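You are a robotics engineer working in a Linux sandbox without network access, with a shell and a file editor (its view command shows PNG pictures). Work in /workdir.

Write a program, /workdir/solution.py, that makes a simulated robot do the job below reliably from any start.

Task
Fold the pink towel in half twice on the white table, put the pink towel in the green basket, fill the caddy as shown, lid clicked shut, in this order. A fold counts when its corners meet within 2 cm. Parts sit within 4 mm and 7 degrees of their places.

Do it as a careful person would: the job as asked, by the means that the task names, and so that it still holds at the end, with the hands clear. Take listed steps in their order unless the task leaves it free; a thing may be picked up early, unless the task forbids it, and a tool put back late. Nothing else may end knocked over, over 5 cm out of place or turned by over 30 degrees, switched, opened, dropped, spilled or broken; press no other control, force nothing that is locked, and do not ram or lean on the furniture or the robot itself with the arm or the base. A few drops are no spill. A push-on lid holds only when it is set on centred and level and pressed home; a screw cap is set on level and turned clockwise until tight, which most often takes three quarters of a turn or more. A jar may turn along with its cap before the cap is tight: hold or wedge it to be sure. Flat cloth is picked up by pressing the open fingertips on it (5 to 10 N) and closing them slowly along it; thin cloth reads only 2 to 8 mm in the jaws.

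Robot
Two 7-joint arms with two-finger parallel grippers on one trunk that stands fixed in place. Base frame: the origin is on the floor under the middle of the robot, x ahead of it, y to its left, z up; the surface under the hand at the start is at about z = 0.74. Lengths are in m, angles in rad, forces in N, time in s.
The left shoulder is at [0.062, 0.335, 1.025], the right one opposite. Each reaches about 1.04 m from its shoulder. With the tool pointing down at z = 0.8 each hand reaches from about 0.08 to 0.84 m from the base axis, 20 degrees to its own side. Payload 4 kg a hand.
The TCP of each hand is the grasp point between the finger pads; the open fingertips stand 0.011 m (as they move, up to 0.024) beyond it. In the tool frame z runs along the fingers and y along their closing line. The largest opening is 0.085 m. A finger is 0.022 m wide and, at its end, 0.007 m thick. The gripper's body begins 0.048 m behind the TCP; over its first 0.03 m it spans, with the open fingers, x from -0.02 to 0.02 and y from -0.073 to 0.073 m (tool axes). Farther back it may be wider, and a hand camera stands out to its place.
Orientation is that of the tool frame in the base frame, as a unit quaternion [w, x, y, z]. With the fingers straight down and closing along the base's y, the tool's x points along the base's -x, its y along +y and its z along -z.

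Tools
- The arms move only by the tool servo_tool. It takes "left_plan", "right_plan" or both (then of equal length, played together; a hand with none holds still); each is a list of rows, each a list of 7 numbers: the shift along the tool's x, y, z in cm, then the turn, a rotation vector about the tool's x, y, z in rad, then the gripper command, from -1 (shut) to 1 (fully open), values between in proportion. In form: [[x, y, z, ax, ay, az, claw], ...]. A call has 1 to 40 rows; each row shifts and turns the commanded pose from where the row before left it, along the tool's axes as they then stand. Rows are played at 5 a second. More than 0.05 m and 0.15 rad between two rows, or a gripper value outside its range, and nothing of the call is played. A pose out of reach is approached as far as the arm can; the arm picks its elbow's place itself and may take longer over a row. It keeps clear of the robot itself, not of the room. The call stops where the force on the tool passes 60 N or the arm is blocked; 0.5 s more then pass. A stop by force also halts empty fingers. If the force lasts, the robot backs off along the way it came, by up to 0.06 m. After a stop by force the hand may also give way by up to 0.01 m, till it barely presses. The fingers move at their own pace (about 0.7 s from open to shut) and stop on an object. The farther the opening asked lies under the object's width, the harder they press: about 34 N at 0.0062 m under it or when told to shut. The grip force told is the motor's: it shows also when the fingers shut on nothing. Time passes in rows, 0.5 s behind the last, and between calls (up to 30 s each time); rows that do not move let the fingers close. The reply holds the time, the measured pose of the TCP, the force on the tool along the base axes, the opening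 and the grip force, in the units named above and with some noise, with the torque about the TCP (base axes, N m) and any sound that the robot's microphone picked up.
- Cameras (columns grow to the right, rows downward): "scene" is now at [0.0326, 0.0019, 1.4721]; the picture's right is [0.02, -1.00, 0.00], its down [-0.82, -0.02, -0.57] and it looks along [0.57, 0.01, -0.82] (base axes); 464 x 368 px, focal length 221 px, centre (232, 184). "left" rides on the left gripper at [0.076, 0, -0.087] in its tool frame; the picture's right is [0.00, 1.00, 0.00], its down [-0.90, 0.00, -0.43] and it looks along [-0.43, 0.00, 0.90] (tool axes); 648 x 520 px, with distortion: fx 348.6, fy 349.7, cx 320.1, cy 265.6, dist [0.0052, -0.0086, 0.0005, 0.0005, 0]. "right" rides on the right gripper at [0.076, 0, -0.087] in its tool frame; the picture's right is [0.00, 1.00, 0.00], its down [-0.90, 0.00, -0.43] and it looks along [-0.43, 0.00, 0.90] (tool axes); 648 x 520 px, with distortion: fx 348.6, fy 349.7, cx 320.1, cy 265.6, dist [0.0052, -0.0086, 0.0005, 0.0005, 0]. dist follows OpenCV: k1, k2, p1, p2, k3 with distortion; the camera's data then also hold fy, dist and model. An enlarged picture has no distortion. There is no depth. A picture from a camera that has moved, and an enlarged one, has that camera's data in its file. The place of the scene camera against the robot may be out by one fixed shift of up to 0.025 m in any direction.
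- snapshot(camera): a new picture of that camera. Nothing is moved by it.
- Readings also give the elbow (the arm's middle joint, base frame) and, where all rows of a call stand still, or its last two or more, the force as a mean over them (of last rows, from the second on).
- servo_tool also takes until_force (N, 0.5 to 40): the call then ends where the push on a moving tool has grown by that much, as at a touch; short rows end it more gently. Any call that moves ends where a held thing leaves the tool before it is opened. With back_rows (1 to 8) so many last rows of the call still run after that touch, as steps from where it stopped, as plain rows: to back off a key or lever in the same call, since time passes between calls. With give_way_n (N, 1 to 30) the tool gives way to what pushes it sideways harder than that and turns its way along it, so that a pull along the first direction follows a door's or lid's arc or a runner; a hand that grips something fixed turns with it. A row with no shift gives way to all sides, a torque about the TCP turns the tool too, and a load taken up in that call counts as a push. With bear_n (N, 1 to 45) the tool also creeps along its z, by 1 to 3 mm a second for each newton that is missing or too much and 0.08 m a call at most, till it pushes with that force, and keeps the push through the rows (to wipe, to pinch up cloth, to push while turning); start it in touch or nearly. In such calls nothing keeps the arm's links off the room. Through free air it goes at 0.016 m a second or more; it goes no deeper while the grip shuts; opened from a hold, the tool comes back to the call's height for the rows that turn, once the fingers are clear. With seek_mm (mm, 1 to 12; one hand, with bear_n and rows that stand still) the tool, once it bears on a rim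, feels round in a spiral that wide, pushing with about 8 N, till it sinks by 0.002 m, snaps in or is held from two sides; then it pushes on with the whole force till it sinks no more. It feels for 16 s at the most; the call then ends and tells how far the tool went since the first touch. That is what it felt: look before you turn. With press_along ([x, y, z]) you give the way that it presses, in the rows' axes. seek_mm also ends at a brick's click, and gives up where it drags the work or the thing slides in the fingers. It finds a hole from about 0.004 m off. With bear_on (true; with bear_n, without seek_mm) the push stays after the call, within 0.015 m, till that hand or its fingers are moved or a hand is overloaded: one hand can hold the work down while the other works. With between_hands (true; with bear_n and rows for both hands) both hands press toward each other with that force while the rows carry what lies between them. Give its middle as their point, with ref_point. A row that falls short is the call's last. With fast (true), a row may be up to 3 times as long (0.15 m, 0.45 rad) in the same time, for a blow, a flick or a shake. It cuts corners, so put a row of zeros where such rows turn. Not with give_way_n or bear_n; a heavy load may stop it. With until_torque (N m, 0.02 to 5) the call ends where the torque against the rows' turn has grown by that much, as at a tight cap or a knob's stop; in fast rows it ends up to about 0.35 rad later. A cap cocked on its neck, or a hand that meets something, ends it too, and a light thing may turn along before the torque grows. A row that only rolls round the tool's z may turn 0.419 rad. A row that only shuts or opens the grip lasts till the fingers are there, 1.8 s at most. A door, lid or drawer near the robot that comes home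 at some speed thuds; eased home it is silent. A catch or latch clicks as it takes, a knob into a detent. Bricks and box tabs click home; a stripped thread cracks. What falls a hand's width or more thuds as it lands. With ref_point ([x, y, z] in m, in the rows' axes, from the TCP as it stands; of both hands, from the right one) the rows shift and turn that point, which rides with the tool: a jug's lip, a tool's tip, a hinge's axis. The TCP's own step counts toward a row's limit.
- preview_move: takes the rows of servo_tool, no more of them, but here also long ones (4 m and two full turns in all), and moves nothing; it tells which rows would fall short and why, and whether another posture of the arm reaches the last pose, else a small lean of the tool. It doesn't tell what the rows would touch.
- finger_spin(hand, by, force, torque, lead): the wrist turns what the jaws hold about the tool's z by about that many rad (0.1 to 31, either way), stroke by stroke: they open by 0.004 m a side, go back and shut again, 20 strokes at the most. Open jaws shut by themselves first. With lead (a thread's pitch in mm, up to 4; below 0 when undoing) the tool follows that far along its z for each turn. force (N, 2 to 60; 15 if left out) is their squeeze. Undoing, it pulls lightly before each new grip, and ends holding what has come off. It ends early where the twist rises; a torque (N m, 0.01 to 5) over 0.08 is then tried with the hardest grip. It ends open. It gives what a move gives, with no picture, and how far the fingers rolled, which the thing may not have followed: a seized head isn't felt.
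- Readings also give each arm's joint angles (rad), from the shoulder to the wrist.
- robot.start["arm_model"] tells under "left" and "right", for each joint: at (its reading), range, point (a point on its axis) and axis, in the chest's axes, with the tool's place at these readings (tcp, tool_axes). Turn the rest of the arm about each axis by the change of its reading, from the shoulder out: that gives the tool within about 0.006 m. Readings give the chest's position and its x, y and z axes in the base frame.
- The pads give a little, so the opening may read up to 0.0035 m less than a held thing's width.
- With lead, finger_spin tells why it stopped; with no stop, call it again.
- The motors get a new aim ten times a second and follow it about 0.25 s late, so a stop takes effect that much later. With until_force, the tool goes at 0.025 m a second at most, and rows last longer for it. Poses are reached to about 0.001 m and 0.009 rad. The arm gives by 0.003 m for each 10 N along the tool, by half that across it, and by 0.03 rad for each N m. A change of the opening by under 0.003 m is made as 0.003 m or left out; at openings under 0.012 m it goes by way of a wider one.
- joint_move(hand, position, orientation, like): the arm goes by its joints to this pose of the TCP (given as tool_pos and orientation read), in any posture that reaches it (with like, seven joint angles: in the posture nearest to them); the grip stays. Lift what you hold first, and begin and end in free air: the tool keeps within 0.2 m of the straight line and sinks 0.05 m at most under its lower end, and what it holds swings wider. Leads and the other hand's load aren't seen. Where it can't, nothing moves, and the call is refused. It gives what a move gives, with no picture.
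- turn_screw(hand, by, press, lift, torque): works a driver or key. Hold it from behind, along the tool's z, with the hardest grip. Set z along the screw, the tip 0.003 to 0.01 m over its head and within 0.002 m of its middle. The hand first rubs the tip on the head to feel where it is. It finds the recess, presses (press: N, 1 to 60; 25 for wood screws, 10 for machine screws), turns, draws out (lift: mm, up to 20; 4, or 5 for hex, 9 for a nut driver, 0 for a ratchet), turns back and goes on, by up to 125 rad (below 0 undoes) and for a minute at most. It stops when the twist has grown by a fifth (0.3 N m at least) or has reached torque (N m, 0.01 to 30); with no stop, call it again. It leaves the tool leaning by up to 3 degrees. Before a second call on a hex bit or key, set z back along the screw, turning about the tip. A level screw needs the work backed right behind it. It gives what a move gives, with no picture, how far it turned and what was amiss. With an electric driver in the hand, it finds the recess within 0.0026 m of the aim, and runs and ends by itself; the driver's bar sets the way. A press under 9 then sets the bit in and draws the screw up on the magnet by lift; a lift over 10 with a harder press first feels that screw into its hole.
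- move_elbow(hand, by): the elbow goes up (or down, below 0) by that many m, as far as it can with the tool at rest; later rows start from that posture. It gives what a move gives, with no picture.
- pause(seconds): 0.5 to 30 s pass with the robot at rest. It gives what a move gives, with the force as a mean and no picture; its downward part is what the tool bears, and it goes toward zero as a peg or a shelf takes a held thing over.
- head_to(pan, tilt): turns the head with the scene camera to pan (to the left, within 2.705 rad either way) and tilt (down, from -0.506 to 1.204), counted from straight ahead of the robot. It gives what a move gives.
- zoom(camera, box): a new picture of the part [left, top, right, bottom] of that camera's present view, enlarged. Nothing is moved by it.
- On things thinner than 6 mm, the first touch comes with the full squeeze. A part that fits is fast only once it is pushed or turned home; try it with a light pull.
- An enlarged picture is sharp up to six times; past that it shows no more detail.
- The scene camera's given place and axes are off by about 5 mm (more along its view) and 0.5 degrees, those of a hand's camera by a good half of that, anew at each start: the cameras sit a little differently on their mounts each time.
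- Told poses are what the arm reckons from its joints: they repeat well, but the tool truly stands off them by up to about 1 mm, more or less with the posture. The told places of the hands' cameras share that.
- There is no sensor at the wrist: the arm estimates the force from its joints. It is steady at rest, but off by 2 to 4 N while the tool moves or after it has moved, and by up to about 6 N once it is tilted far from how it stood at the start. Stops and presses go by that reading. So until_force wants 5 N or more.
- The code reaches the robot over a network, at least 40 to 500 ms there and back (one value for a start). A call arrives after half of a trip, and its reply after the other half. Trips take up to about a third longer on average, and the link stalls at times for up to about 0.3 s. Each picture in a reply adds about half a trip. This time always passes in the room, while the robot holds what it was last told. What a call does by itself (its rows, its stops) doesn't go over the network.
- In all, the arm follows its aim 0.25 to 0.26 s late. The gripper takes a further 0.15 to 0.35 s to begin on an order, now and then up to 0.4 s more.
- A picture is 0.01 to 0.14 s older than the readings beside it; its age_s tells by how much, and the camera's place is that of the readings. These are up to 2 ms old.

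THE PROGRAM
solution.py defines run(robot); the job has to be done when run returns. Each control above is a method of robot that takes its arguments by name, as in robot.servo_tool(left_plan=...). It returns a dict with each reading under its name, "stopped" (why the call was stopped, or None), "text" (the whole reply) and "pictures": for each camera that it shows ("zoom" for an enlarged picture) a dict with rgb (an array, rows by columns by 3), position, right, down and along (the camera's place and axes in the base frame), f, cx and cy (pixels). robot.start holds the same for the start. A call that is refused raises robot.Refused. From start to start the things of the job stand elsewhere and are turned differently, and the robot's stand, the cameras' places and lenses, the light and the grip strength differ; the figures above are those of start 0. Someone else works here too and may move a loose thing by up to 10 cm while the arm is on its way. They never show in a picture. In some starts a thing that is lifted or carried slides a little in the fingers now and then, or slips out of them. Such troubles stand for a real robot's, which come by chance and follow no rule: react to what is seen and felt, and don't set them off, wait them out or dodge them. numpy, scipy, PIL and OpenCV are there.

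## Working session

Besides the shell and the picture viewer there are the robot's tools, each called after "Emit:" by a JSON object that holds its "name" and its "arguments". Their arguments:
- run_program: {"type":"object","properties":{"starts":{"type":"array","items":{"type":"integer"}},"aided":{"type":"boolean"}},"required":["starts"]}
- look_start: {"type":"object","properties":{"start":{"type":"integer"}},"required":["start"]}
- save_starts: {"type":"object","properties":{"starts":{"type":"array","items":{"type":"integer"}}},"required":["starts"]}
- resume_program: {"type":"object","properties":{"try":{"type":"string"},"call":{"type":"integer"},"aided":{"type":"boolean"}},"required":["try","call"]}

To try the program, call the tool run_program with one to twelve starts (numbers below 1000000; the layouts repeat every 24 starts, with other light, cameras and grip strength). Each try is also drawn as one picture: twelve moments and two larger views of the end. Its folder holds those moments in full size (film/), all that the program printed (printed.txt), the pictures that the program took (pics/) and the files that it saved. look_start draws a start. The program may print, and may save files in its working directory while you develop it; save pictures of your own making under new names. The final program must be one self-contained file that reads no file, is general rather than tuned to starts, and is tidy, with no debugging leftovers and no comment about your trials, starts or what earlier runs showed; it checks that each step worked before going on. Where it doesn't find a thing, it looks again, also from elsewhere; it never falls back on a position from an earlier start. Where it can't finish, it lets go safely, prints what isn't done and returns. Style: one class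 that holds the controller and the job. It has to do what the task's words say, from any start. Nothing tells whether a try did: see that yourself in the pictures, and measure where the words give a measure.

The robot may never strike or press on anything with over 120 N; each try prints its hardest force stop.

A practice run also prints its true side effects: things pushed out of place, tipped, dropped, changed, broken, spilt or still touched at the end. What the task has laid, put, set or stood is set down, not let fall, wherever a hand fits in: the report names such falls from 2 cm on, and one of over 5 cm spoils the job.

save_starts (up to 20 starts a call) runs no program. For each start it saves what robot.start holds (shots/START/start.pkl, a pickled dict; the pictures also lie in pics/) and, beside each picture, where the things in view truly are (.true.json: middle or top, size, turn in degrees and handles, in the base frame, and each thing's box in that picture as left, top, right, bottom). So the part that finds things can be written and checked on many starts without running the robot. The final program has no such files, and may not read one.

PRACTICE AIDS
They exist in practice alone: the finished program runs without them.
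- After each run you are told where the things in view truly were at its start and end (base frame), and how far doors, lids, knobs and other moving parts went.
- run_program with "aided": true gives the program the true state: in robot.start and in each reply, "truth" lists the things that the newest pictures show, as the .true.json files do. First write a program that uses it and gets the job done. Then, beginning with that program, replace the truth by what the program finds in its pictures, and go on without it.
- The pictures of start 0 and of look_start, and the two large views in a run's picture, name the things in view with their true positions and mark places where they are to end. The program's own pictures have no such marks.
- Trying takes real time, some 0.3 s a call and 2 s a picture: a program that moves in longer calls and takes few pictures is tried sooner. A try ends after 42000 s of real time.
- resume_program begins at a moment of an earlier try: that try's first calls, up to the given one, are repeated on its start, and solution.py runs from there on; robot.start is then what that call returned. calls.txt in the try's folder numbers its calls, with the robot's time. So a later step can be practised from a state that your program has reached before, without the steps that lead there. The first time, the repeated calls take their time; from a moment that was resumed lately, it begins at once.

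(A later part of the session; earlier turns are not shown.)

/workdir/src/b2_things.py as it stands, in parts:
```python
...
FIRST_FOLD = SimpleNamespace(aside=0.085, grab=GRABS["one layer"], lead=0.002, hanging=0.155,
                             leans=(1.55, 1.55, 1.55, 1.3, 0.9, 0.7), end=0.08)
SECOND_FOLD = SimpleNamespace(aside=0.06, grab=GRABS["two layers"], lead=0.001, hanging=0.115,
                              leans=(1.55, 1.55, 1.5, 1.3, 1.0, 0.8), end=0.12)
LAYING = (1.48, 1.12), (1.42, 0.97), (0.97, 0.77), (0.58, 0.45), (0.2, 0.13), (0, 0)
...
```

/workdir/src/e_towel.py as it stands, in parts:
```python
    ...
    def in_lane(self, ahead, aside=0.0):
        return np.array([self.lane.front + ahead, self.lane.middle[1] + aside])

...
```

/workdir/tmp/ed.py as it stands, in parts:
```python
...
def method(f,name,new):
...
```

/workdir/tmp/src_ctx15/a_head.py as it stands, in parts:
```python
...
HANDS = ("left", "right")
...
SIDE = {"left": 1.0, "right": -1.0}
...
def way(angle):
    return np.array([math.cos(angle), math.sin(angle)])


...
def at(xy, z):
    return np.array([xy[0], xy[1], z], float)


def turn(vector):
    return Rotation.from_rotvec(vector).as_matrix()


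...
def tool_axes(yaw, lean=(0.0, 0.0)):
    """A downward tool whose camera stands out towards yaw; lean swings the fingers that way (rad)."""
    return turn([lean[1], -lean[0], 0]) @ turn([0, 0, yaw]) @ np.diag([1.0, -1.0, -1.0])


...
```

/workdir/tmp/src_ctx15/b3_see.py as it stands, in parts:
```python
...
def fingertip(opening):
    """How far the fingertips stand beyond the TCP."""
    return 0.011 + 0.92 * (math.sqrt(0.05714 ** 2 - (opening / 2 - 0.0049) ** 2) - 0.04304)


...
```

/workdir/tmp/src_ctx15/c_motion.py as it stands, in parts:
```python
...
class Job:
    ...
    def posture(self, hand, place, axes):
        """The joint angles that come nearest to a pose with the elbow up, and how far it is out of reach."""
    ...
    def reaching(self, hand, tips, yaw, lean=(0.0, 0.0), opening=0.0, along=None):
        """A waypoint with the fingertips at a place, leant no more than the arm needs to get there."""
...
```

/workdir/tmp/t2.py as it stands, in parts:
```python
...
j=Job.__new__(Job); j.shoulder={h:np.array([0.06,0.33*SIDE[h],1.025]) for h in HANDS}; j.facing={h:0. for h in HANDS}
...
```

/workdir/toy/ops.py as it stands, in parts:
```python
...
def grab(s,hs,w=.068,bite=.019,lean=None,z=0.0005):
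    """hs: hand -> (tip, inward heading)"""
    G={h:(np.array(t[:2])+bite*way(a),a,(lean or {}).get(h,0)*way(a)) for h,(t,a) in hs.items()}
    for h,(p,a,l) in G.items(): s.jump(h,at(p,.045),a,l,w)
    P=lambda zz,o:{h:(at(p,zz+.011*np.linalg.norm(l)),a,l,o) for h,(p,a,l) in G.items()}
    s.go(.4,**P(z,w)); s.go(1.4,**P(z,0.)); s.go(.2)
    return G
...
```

```bash
cd /workdir; cat > tmp/e.py <<'EOF'
exec(open('tmp/ed.py').read())
method('e_towel.py','crease_poses','''
    def crease_poses(self, plan, middle, ahead, lean):
        """Waypoints of the hands that hold a crease; their fingers point ahead by lean, or as far as the arms allow."""
        yaws = {hand: ahead + SIDE[hand] * math.pi / 2 for hand in HANDS}
        tips = {hand: middle + at(plan.aside * way(yaws[hand]), 0) for hand in HANDS}
        for lean in np.arange(lean, 0.0, -0.05):
            axes = {hand: tool_axes(yaws[hand], lean * way(ahead)) @ turn([0, plan.grab.leans[hand], 0]) for hand in HANDS}
            poses = {hand: (tips[hand] - fingertip(0) * axes[hand][:, 2], axes[hand], 0.0) for hand in HANDS}
            if max(self.posture(hand, *poses[hand][:2])[1] for hand in HANDS) <= 0:
                return poses
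        return {hand: self.reaching(hand, tips[hand], yaw, plan.grab.leans[hand] * way(yaw), along=way(yaw))
                for hand, yaw in yaws.items()}
''')
EOF
python3 tmp/e.py; sed -i 's/^for n in .survey clear_lane/for n in '"'"'fold turn_round survey clear_lane/' dev/dbg.py; grep -n "^for n in" dev/dbg.py | cut -c1-80; dev/build.sh dev/tw.py dev/h12.py; python3 tmp/names.py
cat >> tmp/t2.py <<'EOF'
print()
for front,y in ((.29,.15),(.415,.3),(.416,-.02)):
  j.lane=SimpleNamespace(front=front,middle=np.array([front+.15,y]))
  for plan in (FIRST_FOLD,SECOND_FOLD):
    path = [j.crease_poses(plan, at(j.in_lane(plan.end + back * plan.hanging), 0.755 + up * plan.hanging),0.0, lean) for (back, up), lean in zip(LAYING, plan.leans)]
    bend = np.mean([math.atan2(-w["left"][1][2, 2], w["left"][1][0, 2]) for w in path[1:3]])
    up=[j.crease_poses(plan,at(j.in_lane(.16),z),0.03,0.) for z in (0.8,.78+plan.hanging)]
    print(front,y,round(bend,2),[(p[h][1][:,2].round(2).tolist(),round(j.posture(h,*p[h][:2])[1],3)) for p in up+path[:1]+path[-1:] for h in HANDS])
EOF
python3 tmp/t2.py | tail -6
```

```text
64:for n in 'fold turn_round survey clear_lane set_aside move_caddy pick insert 
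undefined set()
unknown attrs set()
unused {'top_view', 'on_plane', 'state9', 'name_corners', 'state21', 'RUN', 'TAG', 'watch_folds', 'framed', 'state0'} set()
0.29 0.15 0.62 [([-0.0, 0.0, -1.0], np.float64(-0.163)), ([0.0, -0.0, -1.0], np.float64(-0.148)), ([-0.0, 0.0, -1.0], -0.187), ([0.0, -0.0, -1.0], np.float64(-0.107)), ([0.91, 0.0, -0.41], np.float64(-0.007)), ([0.91, 0.0, -0.41], -0.209), ([0.25, 0.0, -0.97], np.float64(-0.002)), ([0.25, 0.0, -0.97], np.float64(-0.209))]
0.29 0.15 0.72 [([0.01, -0.2, -0.98], np.float64(-0.153)), ([-0.01, 0.2, -0.98], np.float64(-0.176)), ([0.01, -0.2, -0.98], np.float64(-0.187)), ([-0.01, 0.2, -0.98], np.float64(-0.15)), ([0.82, -0.2, -0.53], np.float64(-0.004)), ([0.82, 0.2, -0.53], np.float64(-0.182)), ([0.29, -0.2, -0.94], np.float64(-0.013)), ([0.29, 0.2, -0.94], np.float64(-0.187))]
0.415 0.3 0.05 [([-0.0, 0.0, -1.0], np.float64(-0.188)), ([-0.01, 0.2, -0.98], np.float64(-0.001)), ([-0.0, 0.0, -1.0], np.float64(-0.145)), ([-0.01, 0.34, -0.94], np.float64(-0.003)), ([1.0, 0.0, -0.02], -0.073), ([1.0, 0.0, -0.02], np.float64(-0.071)), ([0.56, 0.0, -0.83], np.float64(-0.003)), ([0.56, 0.0, -0.83], np.float64(-0.117))]
0.415 0.3 0.05 [([0.01, -0.2, -0.98], np.float64(-0.185)), ([-0.01, 0.27, -0.96], np.float64(-0.002)), ([0.01, -0.2, -0.98], np.float64(-0.159)), ([-0.01, 0.37, -0.93], np.float64(-0.005)), ([0.98, -0.2, -0.02], -0.058), ([0.98, 0.2, -0.02], np.float64(-0.104)), ([0.7, -0.2, -0.68], np.float64(-0.013)), ([0.7, 0.2, -0.68], np.float64(-0.155))]
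0.416 -0.02 0.02 [([-0.0, 0.0, -1.0], np.float64(-0.127)), ([0.0, -0.0, -1.0], np.float64(-0.139)), ([-0.0, 0.0, -1.0], np.float64(-0.088)), ([0.0, -0.0, -1.0], np.float64(-0.1)), ([1.0, 0.0, -0.02], -0.118), ([1.0, 0.0, -0.02], -0.109), ([0.64, 0.0, -0.76], np.float64(-0.096)), ([0.64, 0.0, -0.76], np.float64(-0.066))]
0.416 -0.02 0.05 [([0.01, -0.2, -0.98], np.float64(-0.147)), ([-0.01, 0.2, -0.98], np.float64(-0.154)), ([0.01, -0.2, -0.98], np.float64(-0.122)), ([-0.01, 0.2, -0.98], np.float64(-0.13)), ([0.98, -0.2, -0.02], -0.092), ([0.98, 0.2, -0.02], -0.079), ([0.7, -0.2, -0.68], np.float64(-0.082)), ([0.7, 0.2, -0.68], np.float64(-0.057))]
```

```bash
cd /workdir; python3 tmp/names.py; wc -l solution.py; python3 -m py_compile solution.py && echo ok; cat dev/h12.py; ls runs | tail -3
```

```text
undefined set()
unknown attrs set()
unused {'state0', 'on_plane', 'state9', 'RUN', 'name_corners', 'TAG', 'watch_folds', 'framed', 'top_view', 'state21'} set()
1892 solution.py
ok
def run(robot):
    s=Dev(robot); s.log('layout',s.layout)
    rect,check,again,lift,towel=s.rectangle,s.check_corners,s.hang_anew,s.lift_towel,s.fold_and_stow
    def rect2(middle,shape):
        r=None
        try: r=rect(middle,shape)
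        finally:
            if shape is OPEN: name_flat(s); s.log('## parity',s.ids[0])
            elif shape is HALVED: report(s,'fold1')
            else: pairs(s,'fold2',False)
        rect_err(s,r,'rect'); return r
    def check2(c,limit):
        try: c=check(c,limit)
        finally:
            if c.tip[1]>s.lane.left: pairs(s,'basket',False)
        peek(s,at(c.tip+0.008*c.inward,0.755),heading(-c.inward),0.7,0.2,0.35)
        return c
    def timed(f):
        def g(*a,**k):
            if time.time()-s.t0>LIMIT: raise SystemError('enough')
            return f(*a,**k)
        return g
    def towel2():
        try: towel()
        except SystemError: s.log('## towel given up')
    fill=s.fill
    def fill2(key):
        if time.time()-s.t0>LIMIT+3300: raise SystemError('enough')
        fill(key)
    s.rectangle=rect2; s.check_corners=check2; s.hang_anew=timed(again); s.lift_towel=timed(lift); s.fold_and_stow=towel2; s.fill=fill2
    guarded(s,s.work)
    if s.caddy is not None:
        s.look('right',s.caddy[0]+0.05*UP,0.35,0.0)
        for key in s.filled: s.log('FINAL',key,s.err(key,seated(PARTS[key],s.caddy)))
LIMIT=5400
070_start21
071_start21
072_start21
```

Emit:
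{"name": "run_program", "arguments": {"starts": [18,17,0,5,19,13,2,22], "aided": true}}

```text
start 18: the program ran to its end; ended at 1183 s after 546 calls; force stops 0; side effects: none; picture: runs/073_start18/film.png
truly, at the start (base frame, m): pink towel middle [0.543, 0.298, 0.765], its own corners [[0.577, 0.303, 0.743], [0.478, 0.378, 0.746], [0.502, 0.167, 0.743], [0.661, 0.222, 0.787]], 36% lying open; white table top [0.78, -0.01, 0.74], turned -90.0 degrees; green basket top [0.526, 0.603, 0.744], turned -88.0 degrees; wash caddy middle [0.624, 0.263, 0.758], turned -139.0 degrees; blue soap dish middle [0.459, 0.071, 0.754], turned -90.0 degrees; yellow soap middle [0.459, -0.042, 0.757], turned -90.0 degrees; red tooth mug middle [0.675, 0.056, 0.788], turned 46.0 degrees; toothpaste tube middle [0.522, -0.077, 0.806], turned 20.0 degrees; wooden comb middle [0.607, -0.044, 0.819], turned -90.0 degrees; orange toothbrush middle [0.661, -0.059, 0.833], turned -90.0 degrees; soap dish lid middle [0.549, 0.071, 0.755], turned -90.0 degrees; green basket middle [0.526, 0.603, 0.76], turned -88.0 degrees; grey toiletries tray middle [0.554, 0.016, 0.762], turned -90.0 degrees
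truly, at the end (base frame, m): pink towel middle [0.508, 0.627, 0.76], its own corners [[0.586, 0.561, 0.755], [0.58, 0.56, 0.748], [0.565, 0.547, 0.747], [0.572, 0.551, 0.767]], 25% lying open; white table top [0.78, -0.01, 0.74], turned -90.0 degrees; green basket top [0.526, 0.619, 0.744], turned -88.0 degrees; wash caddy middle [0.486, -0.324, 0.758], turned -90.0 degrees; blue soap dish middle [0.486, -0.252, 0.78], turned 90.0 degrees; red tooth mug middle [0.486, -0.333, 0.79], turned -175.0 degrees; toothpaste tube middle [0.487, -0.387, 0.808], turned -90.0 degrees; wooden comb middle [0.507, -0.426, 0.821], turned -90.0 degrees; orange toothbrush middle [0.459, -0.425, 0.835], turned -90.0 degrees; soap dish lid middle [0.486, -0.252, 0.795], turned 90.0 degrees; green basket middle [0.526, 0.619, 0.76], turned -88.0 degrees
Trying again: the towel's corner could not be gripped

start 17: the program ran to its end; ended at 869 s after 442 calls; force stops 0; side effects: none; picture: runs/073_start17/film.png
truly, at the start (base frame, m): pink towel middle [0.439, 0.3, 0.766], its own corners [[0.467, 0.307, 0.743], [0.375, 0.383, 0.743], [0.346, 0.163, 0.743], [0.566, 0.212, 0.771]], 44% lying open; white table top [0.68, -0.01, 0.74], turned -90.0 degrees; green basket top [0.41, 0.602, 0.744], turned -91.0 degrees; wash caddy middle [0.53, 0.271, 0.758], turned 7.0 degrees; blue soap dish middle [0.379, 0.006, 0.754], turned -85.0 degrees; yellow soap middle [0.389, -0.107, 0.757], turned -85.0 degrees; red tooth mug middle [0.598, -0.033, 0.788], turned 126.0 degrees; toothpaste tube middle [0.469, 0.131, 0.802], turned -131.0 degrees; wooden comb middle [0.537, -0.096, 0.819], turned -85.0 degrees; orange toothbrush middle [0.592, -0.107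, 0.833], turned -85.0 degrees; soap dish lid middle [0.469, 0.013, 0.755], turned -85.0 degrees; green basket middle [0.41, 0.602, 0.76], turned -91.0 degrees; grey toiletries tray middle [0.479, -0.041, 0.762], turned -85.0 degrees
truly, at the end (base frame, m): pink towel middle [0.39, 0.618, 0.759], its own corners [[0.458, 0.556, 0.747], [0.449, 0.538, 0.758], [0.473, 0.558, 0.758], [0.469, 0.557, 0.751]], 27% lying open; white table top [0.68, -0.01, 0.74], turned -90.0 degrees; green basket top [0.41, 0.602, 0.744], turned -91.0 degrees; wash caddy middle [0.411, -0.376, 0.758], turned -90.0 degrees; blue soap dish middle [0.412, -0.304, 0.78], turned 90.0 degrees; red tooth mug middle [0.41, -0.385, 0.79], turned -10.0 degrees; toothpaste tube middle [0.411, -0.439, 0.808], turned 90.0 degrees; wooden comb middle [0.432, -0.48, 0.821], turned -90.0 degrees; orange toothbrush middle [0.38, -0.483, 0.834], turned -91.0 degrees; soap dish lid middle [0.412, -0.304, 0.795], turned 90.0 degrees; green basket middle [0.41, 0.602, 0.76], turned -91.0 degrees; yellow t-shirt middle [0.643, -0.621, 0.772], its own corners (two of the hem, then the upper outer ends) [[0.564, -0.625, 0.741], [0.636, -0.617, 0.741], [0.692, -0.719, 0.741], [0.588, -0.544, 0.741]], the middle of its top edge [0.727, -0.644, 0.745], 20% lying open

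start 0: the program ran to its end; ended at 1195 s after 526 calls; force stops 0; side effects: none; picture: runs/073_start0/film.png
truly, at the start (base frame, m): pink towel middle [0.487, -0.048, 0.757], its own corners [[0.515, -0.036, 0.743], [0.418, 0.044, 0.744], [0.443, -0.177, 0.743], [0.621, -0.115, 0.744]], 42% lying open; white table top [0.73, -0.31, 0.74], turned -90.0 degrees; green basket top [0.473, 0.22, 0.744], turned -94.0 degrees; wash caddy middle [0.661, -0.01, 0.758], turned -83.0 degrees; blue soap dish middle [0.439, -0.246, 0.754], turned -102.0 degrees; yellow soap middle [0.416, -0.356, 0.757], turned -102.0 degrees; red tooth mug middle [0.657, -0.263, 0.788], turned 134.0 degrees; toothpaste tube middle [0.496, -0.453, 0.802], turned -17.0 degrees; wooden comb middle [0.559, -0.389, 0.819], turned -102.0 degrees; orange toothbrush middle [0.61, -0.415, 0.833], turned -102.0 degrees; soap dish lid middle [0.532, -0.256, 0.755], turned -96.0 degrees; grey toiletries tray middle [0.521, -0.319, 0.762], turned -102.0 degrees; green basket middle [0.473, 0.22, 0.76], turned -94.0 degrees; wash caddy leaflet middle [0.867, -0.018, 0.873], turned -95.0 degrees
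truly, at the end (base frame, m): pink towel middle [0.453, 0.24, 0.759], its own corners [[0.526, 0.171, 0.769], [0.52, 0.168, 0.762], [0.507, 0.165, 0.747], [0.508, 0.158, 0.768]], 26% lying open; white table top [0.73, -0.31, 0.74], turned -90.0 degrees; green basket top [0.472, 0.228, 0.744], turned -95.0 degrees; wash caddy middle [0.435, -0.66, 0.758], turned -90.0 degrees; blue soap dish middle [0.436, -0.589, 0.78], turned 90.0 degrees; red tooth mug middle [0.435, -0.67, 0.79], turned -22.0 degrees; toothpaste tube middle [0.435, -0.725, 0.808], turned -90.0 degrees; wooden comb middle [0.448, -0.762, 0.821], turned -90.0 degrees; orange toothbrush middle [0.41, -0.762, 0.835], turned -90.0 degrees; soap dish lid middle [0.436, -0.589, 0.795], turned 90.0 degrees; green basket middle [0.472, 0.228, 0.76], turned -95.0 degrees
Starting again with the towel: the towel could not be carried: stopped in row 15 (left hand): the arm was blocked (arm near the other arm); the commanded pose is now the measured one

start 5: the program ran to its end; ended at 1273 s after 514 calls; force stops 0; side effects: none; picture: runs/073_start5/film.png
truly, at the start (base frame, m): pink towel middle [0.417, -0.001, 0.76], its own corners [[0.45, 0.016, 0.743], [0.338, 0.068, 0.746], [0.362, -0.144, 0.743], [0.491, -0.063, 0.797]], 41% lying open; white table top [0.63, -0.26, 0.74], turned -90.0 degrees; green basket top [0.392, 0.378, 0.744], turned -89.0 degrees; wash caddy middle [0.557, 0.036, 0.758], turned -97.0 degrees; blue soap dish middle [0.344, -0.21, 0.754], turned -101.0 degrees; yellow soap middle [0.322, -0.321, 0.757], turned -101.0 degrees; red tooth mug middle [0.526, -0.246, 0.788], turned -101.0 degrees; toothpaste tube middle [0.421, -0.308,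 0.806], turned -86.0 degrees; wooden comb middle [0.468, -0.351, 0.819], turned -101.0 degrees; orange toothbrush middle [0.518, -0.377, 0.833], turned -101.0 degrees; soap dish lid middle [0.433, -0.227, 0.755], turned -101.0 degrees; grey toiletries tray middle [0.427, -0.282, 0.762], turned -101.0 degrees; wash caddy leaflet middle [0.733, 0.007, 0.873], turned -92.0 degrees; green basket middle [0.392, 0.378, 0.76], turned -89.0 degrees
truly, at the end (base frame, m): pink towel middle [0.404, 0.219, 0.757], its own corners [[0.403, 0.403, 0.747], [0.525, 0.247, 0.752], [0.302, 0.133, 0.743], [0.531, 0.177, 0.743]], 47% lying open; white table top [0.63, -0.26, 0.74], turned -90.0 degrees; green basket top [0.392, 0.378, 0.744], turned -89.0 degrees; wash caddy middle [0.41, -0.618, 0.758], turned -90.0 degrees; blue soap dish middle [0.411, -0.547, 0.78], turned 90.0 degrees; red tooth mug middle [0.41, -0.628, 0.79], turned 102.0 degrees; toothpaste tube middle [0.312, -0.356, 0.758], turned 116.0 degrees; wooden comb middle [0.468, -0.351, 0.819], turned -101.0 degrees; orange toothbrush middle [0.518, -0.377, 0.833], turned -101.0 degrees; soap dish lid middle [0.411, -0.547, 0.795], turned 90.0 degrees; green basket middle [0.392, 0.378, 0.76], turned -89.0 degrees; yellow t-shirt middle [0.593, -0.87, 0.772], its own corners (two of the hem, then the upper outer ends) [[0.514, -0.875, 0.741], [0.586, -0.867, 0.741], [0.643, -0.969, 0.741], [0.539, -0.794, 0.741]], the middle of its top edge [0.677, -0.893, 0.745], 20% lying open; grey toiletries tray middle [0.427, -0.282, 0.762], turned -101.0 degrees
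Starting again with the towel: the towel slipped
Starting again with the towel: the towel did not open into a triangle
Trying again: the towel slipped
Starting again with the towel: the towel could not be carried: stopped in row 1 (right hand): the arm was blocked (forearm on the other arm); the commanded pose is now the measured one
Stopped, because the toothpaste could not be gripped. Not done: set in the toothpaste, set in the comb, set in the toothbrush.

start 19: the program ran to its end; ended at 1229 s after 537 calls; force stops 0; side effects: none; picture: runs/073_start19/film.png
truly, at the start (base frame, m): pink towel middle [0.47, 0.057, 0.757], its own corners [[0.499, 0.067, 0.743], [0.405, 0.148, 0.744], [0.394, -0.081, 0.743], [0.578, -0.05, 0.752]], 44% lying open; white table top [0.73, -0.26, 0.74], turned -90.0 degrees; green basket top [0.451, 0.39, 0.744], turned -89.0 degrees; wash caddy middle [0.629, 0.034, 0.758], turned -96.0 degrees; blue soap dish middle [0.436, -0.233, 0.754], turned -103.0 degrees; yellow soap middle [0.412, -0.343, 0.757], turned -103.0 degrees; red tooth mug middle [0.645, -0.253, 0.788], turned -41.0 degrees; toothpaste tube middle [0.491, -0.387, 0.806], turned -52.0 degrees; wooden comb middle [0.556, -0.377, 0.819], turned -103.0 degrees; orange toothbrush middle [0.606, -0.403, 0.833], turned -103.0 degrees; soap dish lid middle [0.533, -0.273, 0.755], turned 32.0 degrees; grey toiletries tray middle [0.517, -0.307, 0.762], turned -103.0 degrees; green basket middle [0.451, 0.39, 0.76], turned -89.0 degrees
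truly, at the end (base frame, m): pink towel middle [0.617, 0.023, 0.752], its own corners [[0.645, -0.118, 0.743], [0.638, 0.139, 0.747], [0.613, 0.159, 0.743], [0.632, -0.098, 0.744]], 36% lying open; white table top [0.73, -0.26, 0.74], turned -90.0 degrees; green basket top [0.451, 0.39, 0.744], turned -89.0 degrees; wash caddy middle [0.415, -0.643, 0.758], turned -90.0 degrees; blue soap dish middle [0.414, -0.572, 0.78], turned 90.0 degrees; red tooth mug middle [0.416, -0.652, 0.79], turned -135.0 degrees; toothpaste tube middle [0.415, -0.707, 0.808], turned -89.0 degrees; wooden comb middle [0.438, -0.745, 0.821], turned -90.0 degrees; orange toothbrush middle [0.391, -0.747, 0.835], turned -88.0 degrees; soap dish lid middle [0.414, -0.572, 0.795], turned -90.0 degrees; green basket middle [0.451, 0.39, 0.76], turned -89.0 degrees
Starting again with the towel: the towel could not be carried: a hand fell short
Starting again with the towel: the towel does not come to lie flat
Starting again with the towel: the towel does not come to lie flat
Starting again with the towel: the towel could not be carried: a hand fell short

start 13: the program ran to its end; ended at 1465 s after 582 calls; force stops 0; side effects: none; picture: runs/073_start13/film.png
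truly, at the start (base frame, m): pink towel middle [0.516, 0.106, 0.757], its own corners [[0.563, 0.118, 0.743], [0.461, 0.211, 0.747], [0.444, -0.026, 0.743], [0.638, 0.015, 0.744]], 43% lying open; white table top [0.78, -0.21, 0.74], turned -90.0 degrees; green basket top [0.516, 0.428, 0.744], turned -83.0 degrees; wash caddy middle [0.703, 0.089, 0.758], turned 96.0 degrees; blue soap dish middle [0.489, -0.194, 0.754], turned -87.0 degrees; yellow soap middle [0.494, -0.306, 0.757], turned -87.0 degrees; red tooth mug middle [0.687, -0.166, 0.788], turned -19.0 degrees; toothpaste tube middle [0.637, -0.078, 0.802], turned -3.0 degrees; wooden comb middle [0.643, -0.301, 0.819], turned -87.0 degrees; orange toothbrush middle [0.697, -0.314, 0.833], turned -87.0 degrees; soap dish lid middle [0.579, -0.189, 0.755], turned -87.0 degrees; green basket middle [0.516, 0.428, 0.76], turned -83.0 degrees; grey toiletries tray middle [0.586, -0.244, 0.762], turned -87.0 degrees
truly, at the end (base frame, m): pink towel middle [0.5, 0.435, 0.759], its own corners [[0.585, 0.374, 0.757], [0.58, 0.368, 0.747], [0.563, 0.374, 0.747], [0.56, 0.362, 0.766]], 27% lying open; white table top [0.78, -0.21, 0.74], turned -90.0 degrees; green basket top [0.516, 0.428, 0.744], turned -83.0 degrees; wash caddy middle [0.477, -0.587, 0.758], turned -90.0 degrees; blue soap dish middle [0.476, -0.516, 0.78], turned 90.0 degrees; red tooth mug middle [0.477, -0.597, 0.79], turned -132.0 degrees; toothpaste tube middle [0.478, -0.652, 0.808], turned -90.0 degrees; wooden comb middle [0.638, -0.392, 0.763], turned 92.0 degrees; orange toothbrush middle [0.697, -0.314, 0.833], turned -87.0 degrees; soap dish lid middle [0.476, -0.516, 0.795], turned 90.0 degrees; green basket middle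 [0.516, 0.428, 0.76], turned -83.0 degrees
Starting again with the towel: the towel does not lie as an even rectangle
Stopped, because the comb does not stand where it can be seen. Not done: set in the comb, set in the toothbrush.

start 2: the program ran to its end; ended at 1162 s after 534 calls; force stops 0; side effects: none; picture: runs/073_start2/film.png
truly, at the start (base frame, m): pink towel middle [0.428, 0.13, 0.759], its own corners [[0.46, 0.133, 0.743], [0.369, 0.223, 0.746], [0.366, -0.005, 0.743], [0.529, 0.11, 0.754]], 36% lying open; white table top [0.68, -0.21, 0.74], turned -90.0 degrees; green basket top [0.424, 0.423, 0.744], turned -99.0 degrees; wash caddy middle [0.575, 0.121, 0.758], turned 108.0 degrees; blue soap dish middle [0.354, -0.225, 0.754], turned -86.0 degrees; yellow soap middle [0.362, -0.337, 0.757], turned -86.0 degrees; red tooth mug middle [0.557, -0.218, 0.788], turned -50.0 degrees; toothpaste tube middle [0.573, -0.073, 0.802], turned 82.0 degrees; wooden comb middle [0.51, -0.33, 0.819], turned -86.0 degrees; orange toothbrush middle [0.565, -0.341, 0.833], turned -86.0 degrees; soap dish lid middle [0.45, -0.239, 0.755], turned -166.0 degrees; grey toiletries tray middle [0.453, -0.273, 0.762], turned -86.0 degrees; green basket middle [0.424, 0.423, 0.76], turned -99.0 degrees
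truly, at the end (base frame, m): pink towel middle [0.568, 0.064, 0.749], its own corners [[0.38, 0.071, 0.744], [0.505, 0.001, 0.743], [0.588, 0.163, 0.762], [0.606, -0.083, 0.759]], 52% lying open; white table top [0.68, -0.21, 0.74], turned -90.0 degrees; green basket top [0.424, 0.423, 0.744], turned -99.0 degrees; wash caddy middle [0.411, -0.607, 0.758], turned -90.0 degrees; blue soap dish middle [0.412, -0.536, 0.78], turned 90.0 degrees; red tooth mug middle [0.411, -0.617, 0.79], turned -163.0 degrees; toothpaste tube middle [0.411, -0.671, 0.808], turned -90.0 degrees; wooden comb middle [0.431, -0.709, 0.821], turned -89.0 degrees; orange toothbrush middle [0.39, -0.71, 0.835], turned -89.0 degrees; soap dish lid middle [0.412, -0.536, 0.795], turned 90.0 degrees; green basket middle [0.424, 0.423, 0.76], turned -99.0 degrees; yellow t-shirt middle [0.643, -0.82, 0.772], its own corners (two of the hem, then the upper outer ends) [[0.564, -0.825, 0.741], [0.636, -0.817, 0.741], [0.693, -0.919, 0.741], [0.589, -0.744, 0.741]], the middle of its top edge [0.727, -0.843, 0.745], 20% lying open; grey toiletries tray middle [0.454, -0.273, 0.762], turned -86.0 degrees
Starting again with the towel: the towel could not be carried: a hand fell short
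Starting again with the towel: the towel could not be carried: a hand fell short
Starting again with the towel: the towel does not come to lie flat

start 22: the program ran to its end; ended at 1020 s after 527 calls; force stops 0; side effects: none; picture: runs/073_start22/film.png
truly, at the start (base frame, m): pink towel middle [0.535, -0.004, 0.758], its own corners [[0.581, 0.002, 0.743], [0.486, 0.101, 0.748], [0.425, -0.138, 0.743], [0.638, -0.078, 0.785]], 44% lying open; white table top [0.78, -0.31, 0.74], turned -90.0 degrees; green basket top [0.53, 0.296, 0.744], turned -88.0 degrees; wash caddy middle [0.66, -0.008, 0.758], turned 106.0 degrees; blue soap dish middle [0.479, -0.304, 0.754], turned -92.0 degrees; yellow soap middle [0.476, -0.417, 0.757], turned -92.0 degrees; red tooth mug middle [0.691, -0.344, 0.788], turned 68.0 degrees; toothpaste tube middle [0.543, -0.452, 0.806], turned -146.0 degrees; wooden comb middle [0.624, -0.423, 0.819], turned -92.0 degrees; orange toothbrush middle [0.678, -0.44, 0.833], turned -92.0 degrees; soap dish lid middle [0.585, -0.308, 0.755], turned 165.0 degrees; grey toiletries tray middle [0.573, -0.362, 0.762], turned -92.0 degrees; green basket middle [0.53, 0.296, 0.76], turned -88.0 degrees
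truly, at the end (base frame, m): pink towel middle [0.516, 0.305, 0.756], its own corners [[0.578, 0.227, 0.747], [0.579, 0.231, 0.766], [0.594, 0.24, 0.762], [0.59, 0.235, 0.756]], 27% lying open; white table top [0.78, -0.31, 0.74], turned -90.0 degrees; green basket top [0.53, 0.296, 0.744], turned -88.0 degrees; wash caddy middle [0.494, -0.697, 0.758], turned -91.0 degrees; blue soap dish middle [0.495, -0.625, 0.78], turned 90.0 degrees; red tooth mug middle [0.493, -0.706, 0.79], turned -45.0 degrees; toothpaste tube middle [0.493, -0.76, 0.808], turned 101.0 degrees; wooden comb middle [0.515, -0.799, 0.821], turned -90.0 degrees; orange toothbrush middle [0.468, -0.801, 0.835], turned -90.0 degrees; soap dish lid middle [0.495, -0.625, 0.795], turned 90.0 degrees; green basket middle [0.53, 0.296, 0.76], turned -88.0 degrees; yellow t-shirt middle [0.743, -0.92, 0.772], its own corners (two of the hem, then the upper outer ends) [[0.664, -0.925, 0.741], [0.736, -0.917, 0.741], [0.793, -1.019, 0.741], [0.689, -0.844, 0.741]], the middle of its top edge [0.827, -0.943, 0.745], 20% lying open
Trying again: the lid does not go in
```

```bash
cd /workdir; cp -r src tmp/src_ctx16; cat tmp/r.sh; for s in 18 17 0 22; do echo "=== $s"; grep -E '##|FINAL|!!|again|rect' runs/073_start$s/log.txt | cut -c1-260; done
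```

```text
#!/bin/bash
for d in runs/$1_*; do echo == $d; grep -E "##|!!|> |END${2:+|$2}" $d/log.txt | grep -v seen_anew | cut -c1-${W:-190}; done
=== 18
[66 137s r553]    !! take_corners RuntimeError("the towel's corner could not be gripped")
[66 137s r553]   !! lift_by RuntimeError("the towel's corner could not be gripped")
[195 473s r2826]  rectangle ([0.3864 0.4448] [0.3692 0.1874] [0.7065 0.1649] [0.7236 0.4223]) sides [0.338 0.258 0.338 0.258]
[195 473s r2826]  ## flat [0.393 0.446 0.749] [0.72 0.42 0.746] [0.704 0.162 0.743] [0.368 0.2 0.745]
[195 473s r2826]  ## parity 0
[195 473s r2826]  ## rect seen-true [-7 -1] [4 2] [2 3] [1 -13] sides [338 258 338 258]
[227 576s r3287]  rectangle ([0.4227 0.3735] [0.4467 0.2002] [0.7053 0.236] [0.6813 0.4093]) sides [0.261 0.175 0.261 0.175]
[227 576s r3287]  ## fold1 D-A [-5 -6 12] C-B [-4 -7 6] AB 254
[227 576s r3287]  ## rect seen-true [-1 -7] [4 -1] [-3 -2] [-7 -9] sides [261 175 261 175]
[252 660s r3815]  rectangle ([0.51 0.3869] [0.5127 0.2119] [0.6457 0.2139] [0.6429 0.3889]) sides [0.133 0.175 0.133 0.175]
[252 660s r3815]  ## fold2 gap 0.0852 A [45 -111 -168] A-D [16 6 -11]=17 B-C [14 10 6]=17 B-A [-2 1 -6]=2 C-D [0 -3 -23]=3 spread 18
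[252 660s r3815]  ## rect seen-true [-3 -8] [13 -2] [13 1] [-1 -9] sides [133 175 133 175]
[284 734s r4480]  ## basket gap 0.0852 A [-3 -66 -105] A-D [14 10 -12]=17 B-C [15 13 1]=20 B-A [-6 -1 -7]=6 C-D [-7 -4 -20]=8 spread 25
[546 1182s r5866]  FINAL dish err[1 1.3 -0.2] yaw0 tilt0.0/0
[546 1182s r5866]  FINAL soap err[1 -0.7 0.5] yaw0 tilt0.0/0
[546 1182s r5866]  FINAL lid err[1 1.3 0.5] yaw0 tilt0.0/0
[546 1182s r5866]  FINAL mug err[1.7 1.4 -0] yaw85 tilt0.0/0
[546 1182s r5866]  FINAL tube err[1.1 0.4 -0] yaw0 tilt0.0/0
[546 1182s r5866]  FINAL comb err[1.5 0.8 0] yaw0 tilt0.0/0
[546 1182s r5866]  FINAL brush err[9 -0.9 0] yaw0 tilt0.0/5
=== 17
[116 280s r2156]  rectangle ([0.2825 0.4131] [0.2609 0.156] [0.5978 0.1278] [0.6193 0.3849]) sides [0.338 0.258 0.338 0.258]
[116 280s r2156]  ## flat [0.282 0.408 0.745] [0.615 0.384 0.743] [0.594 0.127 0.751] [0.261 0.161 0.743]
[116 280s r2156]  ## parity 2
[116 280s r2156]  ## rect seen-true [0 5] [4 1] [4 1] [-0 -5] sides [338 258 338 258]
[146 370s r2522]  rectangle ([0.3146 0.3585] [0.3263 0.1839] [0.5867 0.2013] [0.5751 0.3759]) sides [0.261 0.175 0.261 0.175]
[146 370s r2522]  ## fold1 D-A [-6 -8 2] C-B [-8 2 11] AB 253
[146 370s r2522]  ## rect seen-true [-1 -11] [5 -3] [-2 -5] [-10 -3] sides [261 175 261 175]
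[172 452s r2936]  rectangle ([0.396 0.3621] [0.4003 0.1871] [0.5333 0.1904] [0.529 0.3653]) sides [0.133 0.175 0.133 0.175]
[172 452s r2936]  ## fold2 gap 0.0851 A [51 -106 -171] A-D [25 13 -4]=28 B-C [15 6 5]=16 B-A [-7 -3 -4]=8 C-D [3 4 -13]=5 spread 28
[172 452s r2936]  ## rect seen-true [-10 -14] [15 -1] [12 -5] [-3 -11] sides [133 175 133 175]
[196 502s r3295]  ## basket gap 0.0851 A [-1 -51 -103] A-D [24 20 0]=31 B-C [11 1 4]=11 B-A [-4 -1 -7]=4 C-D [9 18 -11]=20 spread 31
[442 869s r4464]  FINAL dish err[0.9 -1.1 -0.2] yaw-0 tilt0.0/0
[442 869s r4464]  FINAL soap err[0.9 -1.1 0.5] yaw-0 tilt0.0/0
[442 869s r4464]  FINAL lid err[0.9 -1.1 0.5] yaw-0 tilt0.0/0
[442 869s r4464]  FINAL mug err[2.5 -1 0] yaw-80 tilt0.0/0
[442 869s r4464]  FINAL tube err[1.2 -2 0] yaw-0 tilt0.0/0
[442 869s r4464]  FINAL comb err[0 0.1 0] yaw-0 tilt0.0/1
[442 869s r4464]  FINAL brush err[11.5 3 1] yaw1 tilt0.0/8
=== 0
[117 289s r1955]  rectangle ([0.3197 0.1236] [0.3382 -0.1337] [0.6754 -0.1095] [0.6568 0.1479]) sides [0.338 0.258 0.338 0.258]
[117 289s r1955]  ## flat [0.332 0.135 0.754] [0.656 0.147 0.743] [0.676 -0.111 0.746] [0.339 -0.11 0.749]
[117 289s r1955]  ## parity 2
[117 289s r1955]  ## rect seen-true [-12 -11] [1 1] [-1 2] [-1 -24] sides [338 258 338 258]
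[127 331s r2184]   !! carry RuntimeError('the towel could not be carried: stopped in row 15 (left hand): the arm was blocked (arm near the other arm); the commanded pose is now the measured one')
[127 331s r2184]  !! fold RuntimeError('the towel could not be carried: stopped in row 15 (left hand): the arm was blocked (arm near the other arm); the commanded pose is now the measured one')
[193 525s r3496]  rectangle ([0.3087 0.1219] [0.3364 -0.1346] [0.6724 -0.0983] [0.6447 0.1582]) sides [0.338 0.258 0.338 0.258]
[193 525s r3496]  ## flat [0.322 0.127 0.743] [0.644 0.159 0.743] [0.673 -0.098 0.744] [0.337 -0.119 0.747]
[193 525s r3496]  ## parity 0
[193 525s r3496]  ## rect seen-true [-13 -5] [1 -1] [-1 -0] [-1 -16] sides [338 258 338 258]
[220 620s r3990]  rectangle ([0.38 0.0735] [0.3981 -0.1005] [0.6577 -0.0735] [0.6396 0.1006]) sides [0.261 0.175 0.261 0.175]
[220 620s r3990]  ## fold1 D-A [-1 -8 4] C-B [-3 -4 6] AB 254
[220 620s r3990]  ## rect seen-true [-1 -9] [-0 -1] [-6 -3] [-9 -7] sides [261 175 261 175]
[242 693s r4392]  rectangle ([0.4622 0.0825] [0.4653 -0.0925] [0.5983 -0.0901] [0.5952 0.0849]) sides [0.133 0.175 0.133 0.175]
[242 693s r4392]  ## fold2 gap 0.0852 A [50 -108 -165] A-D [18 11 -2]=21 B-C [16 5 5]=17 B-A [-6 -4 -8]=7 C-D [-4 2 -15]=4 spread 24
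[242 693s r4392]  ## rect seen-true [-9 -14] [9 -3] [13 -5] [-3 -10] sides [133 175 133 175]
[266 752s r4816]  ## basket gap 0.0852 A [-2 -60 -90] A-D [18 12 1]=22 B-C [12 3 16]=12 B-A [-6 -2 -7]=6 C-D [0 7 -22]=7 spread 22
[526 1195s r6282]  FINAL dish err[-0 1.5 -0.3] yaw-0 tilt0.0/0
[526 1195s r6282]  FINAL soap err[-1 -0.5 0.5] yaw-0 tilt0.0/0
[526 1195s r6282]  FINAL lid err[-0 1.5 0.5] yaw-0 tilt0.0/0
[526 1195s r6282]  FINAL mug err[1 1.6 -0] yaw-68 tilt0.0/0
[526 1195s r6282]  FINAL tube err[0.9 1.6 -0] yaw-0 tilt0.0/0
[526 1195s r6282]  FINAL comb err[7.9 -0.2 0] yaw-0 tilt0.0/6
[526 1195s r6282]  FINAL brush err[5.4 -0.4 0] yaw-0 tilt0.0/3
=== 22
[86 203s r1701]  rectangle ([0.3956 0.1012] [0.3985 -0.1568] [0.7365 -0.153] [0.7336 0.105]) sides [0.338 0.258 0.338 0.258]
[86 203s r1701]  ## flat [0.403 0.107 0.745] [0.734 0.104 0.743] [0.734 -0.156 0.748] [0.397 -0.143 0.743]
[86 203s r1701]  ## parity 2
[86 203s r1701]  ## rect seen-true [-7 -6] [-0 1] [2 3] [2 -14] sides [338 258 338 258]
[113 296s r2136]  rectangle ([0.4371 0.05] [0.4571 -0.1239] [0.7164 -0.0941] [0.6964 0.0797]) sides [0.261 0.175 0.261 0.175]
[113 296s r2136]  ## fold1 D-A [-4 -3 5] C-B [-4 -3 11] AB 257
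[113 296s r2136]  ## rect seen-true [-1 -2] [3 1] [-1 -1] [-5 -4] sides [261 175 261 175]
[135 366s r2488]  rectangle ([0.5185 0.0547] [0.5223 -0.1203] [0.6553 -0.1174] [0.6515 0.0575]) sides [0.133 0.175 0.133 0.175]
[135 366s r2488]  ## fold2 gap 0.0848 A [44 -110 -167] A-D [15 10 -6]=18 B-C [8 4 6]=9 B-A [-5 -8 -6]=9 C-D [2 -2 -18]=3 spread 18
[135 366s r2488]  ## rect seen-true [-2 -10] [13 -0] [11 2] [3 -2] sides [133 175 133 175]
[159 423s r2857]  ## basket gap 0.0852 A [-3 -66 -97] A-D [15 9 -4]=17 B-C [12 8 9]=14 B-A [-4 -5 -6]=6 C-D [-1 -4 -19]=4 spread 21
[321 690s r3645]   !! insert RuntimeError('the lid does not go in')
[527 1019s r4719]  FINAL dish err[2.1 0.2 -0.2] yaw-0 tilt0.0/0
[527 1019s r4719]  FINAL soap err[1.1 -0.8 0.5] yaw-0 tilt0.0/0
[527 1019s r4719]  FINAL lid err[2.1 0.2 0.5] yaw-0 tilt0.0/0
[527 1019s r4719]  FINAL mug err[3.6 0.3 -0] yaw-45 tilt0.0/0
[527 1019s r4719]  FINAL tube err[3.2 -0.7 -0] yaw-11 tilt0.0/0
[527 1019s r4719]  FINAL comb err[1 -0.6 0] yaw-0 tilt0.0/1
[527 1019s r4719]  FINAL brush err[7.5 1.3 0] yaw-0 tilt0.0/3
```

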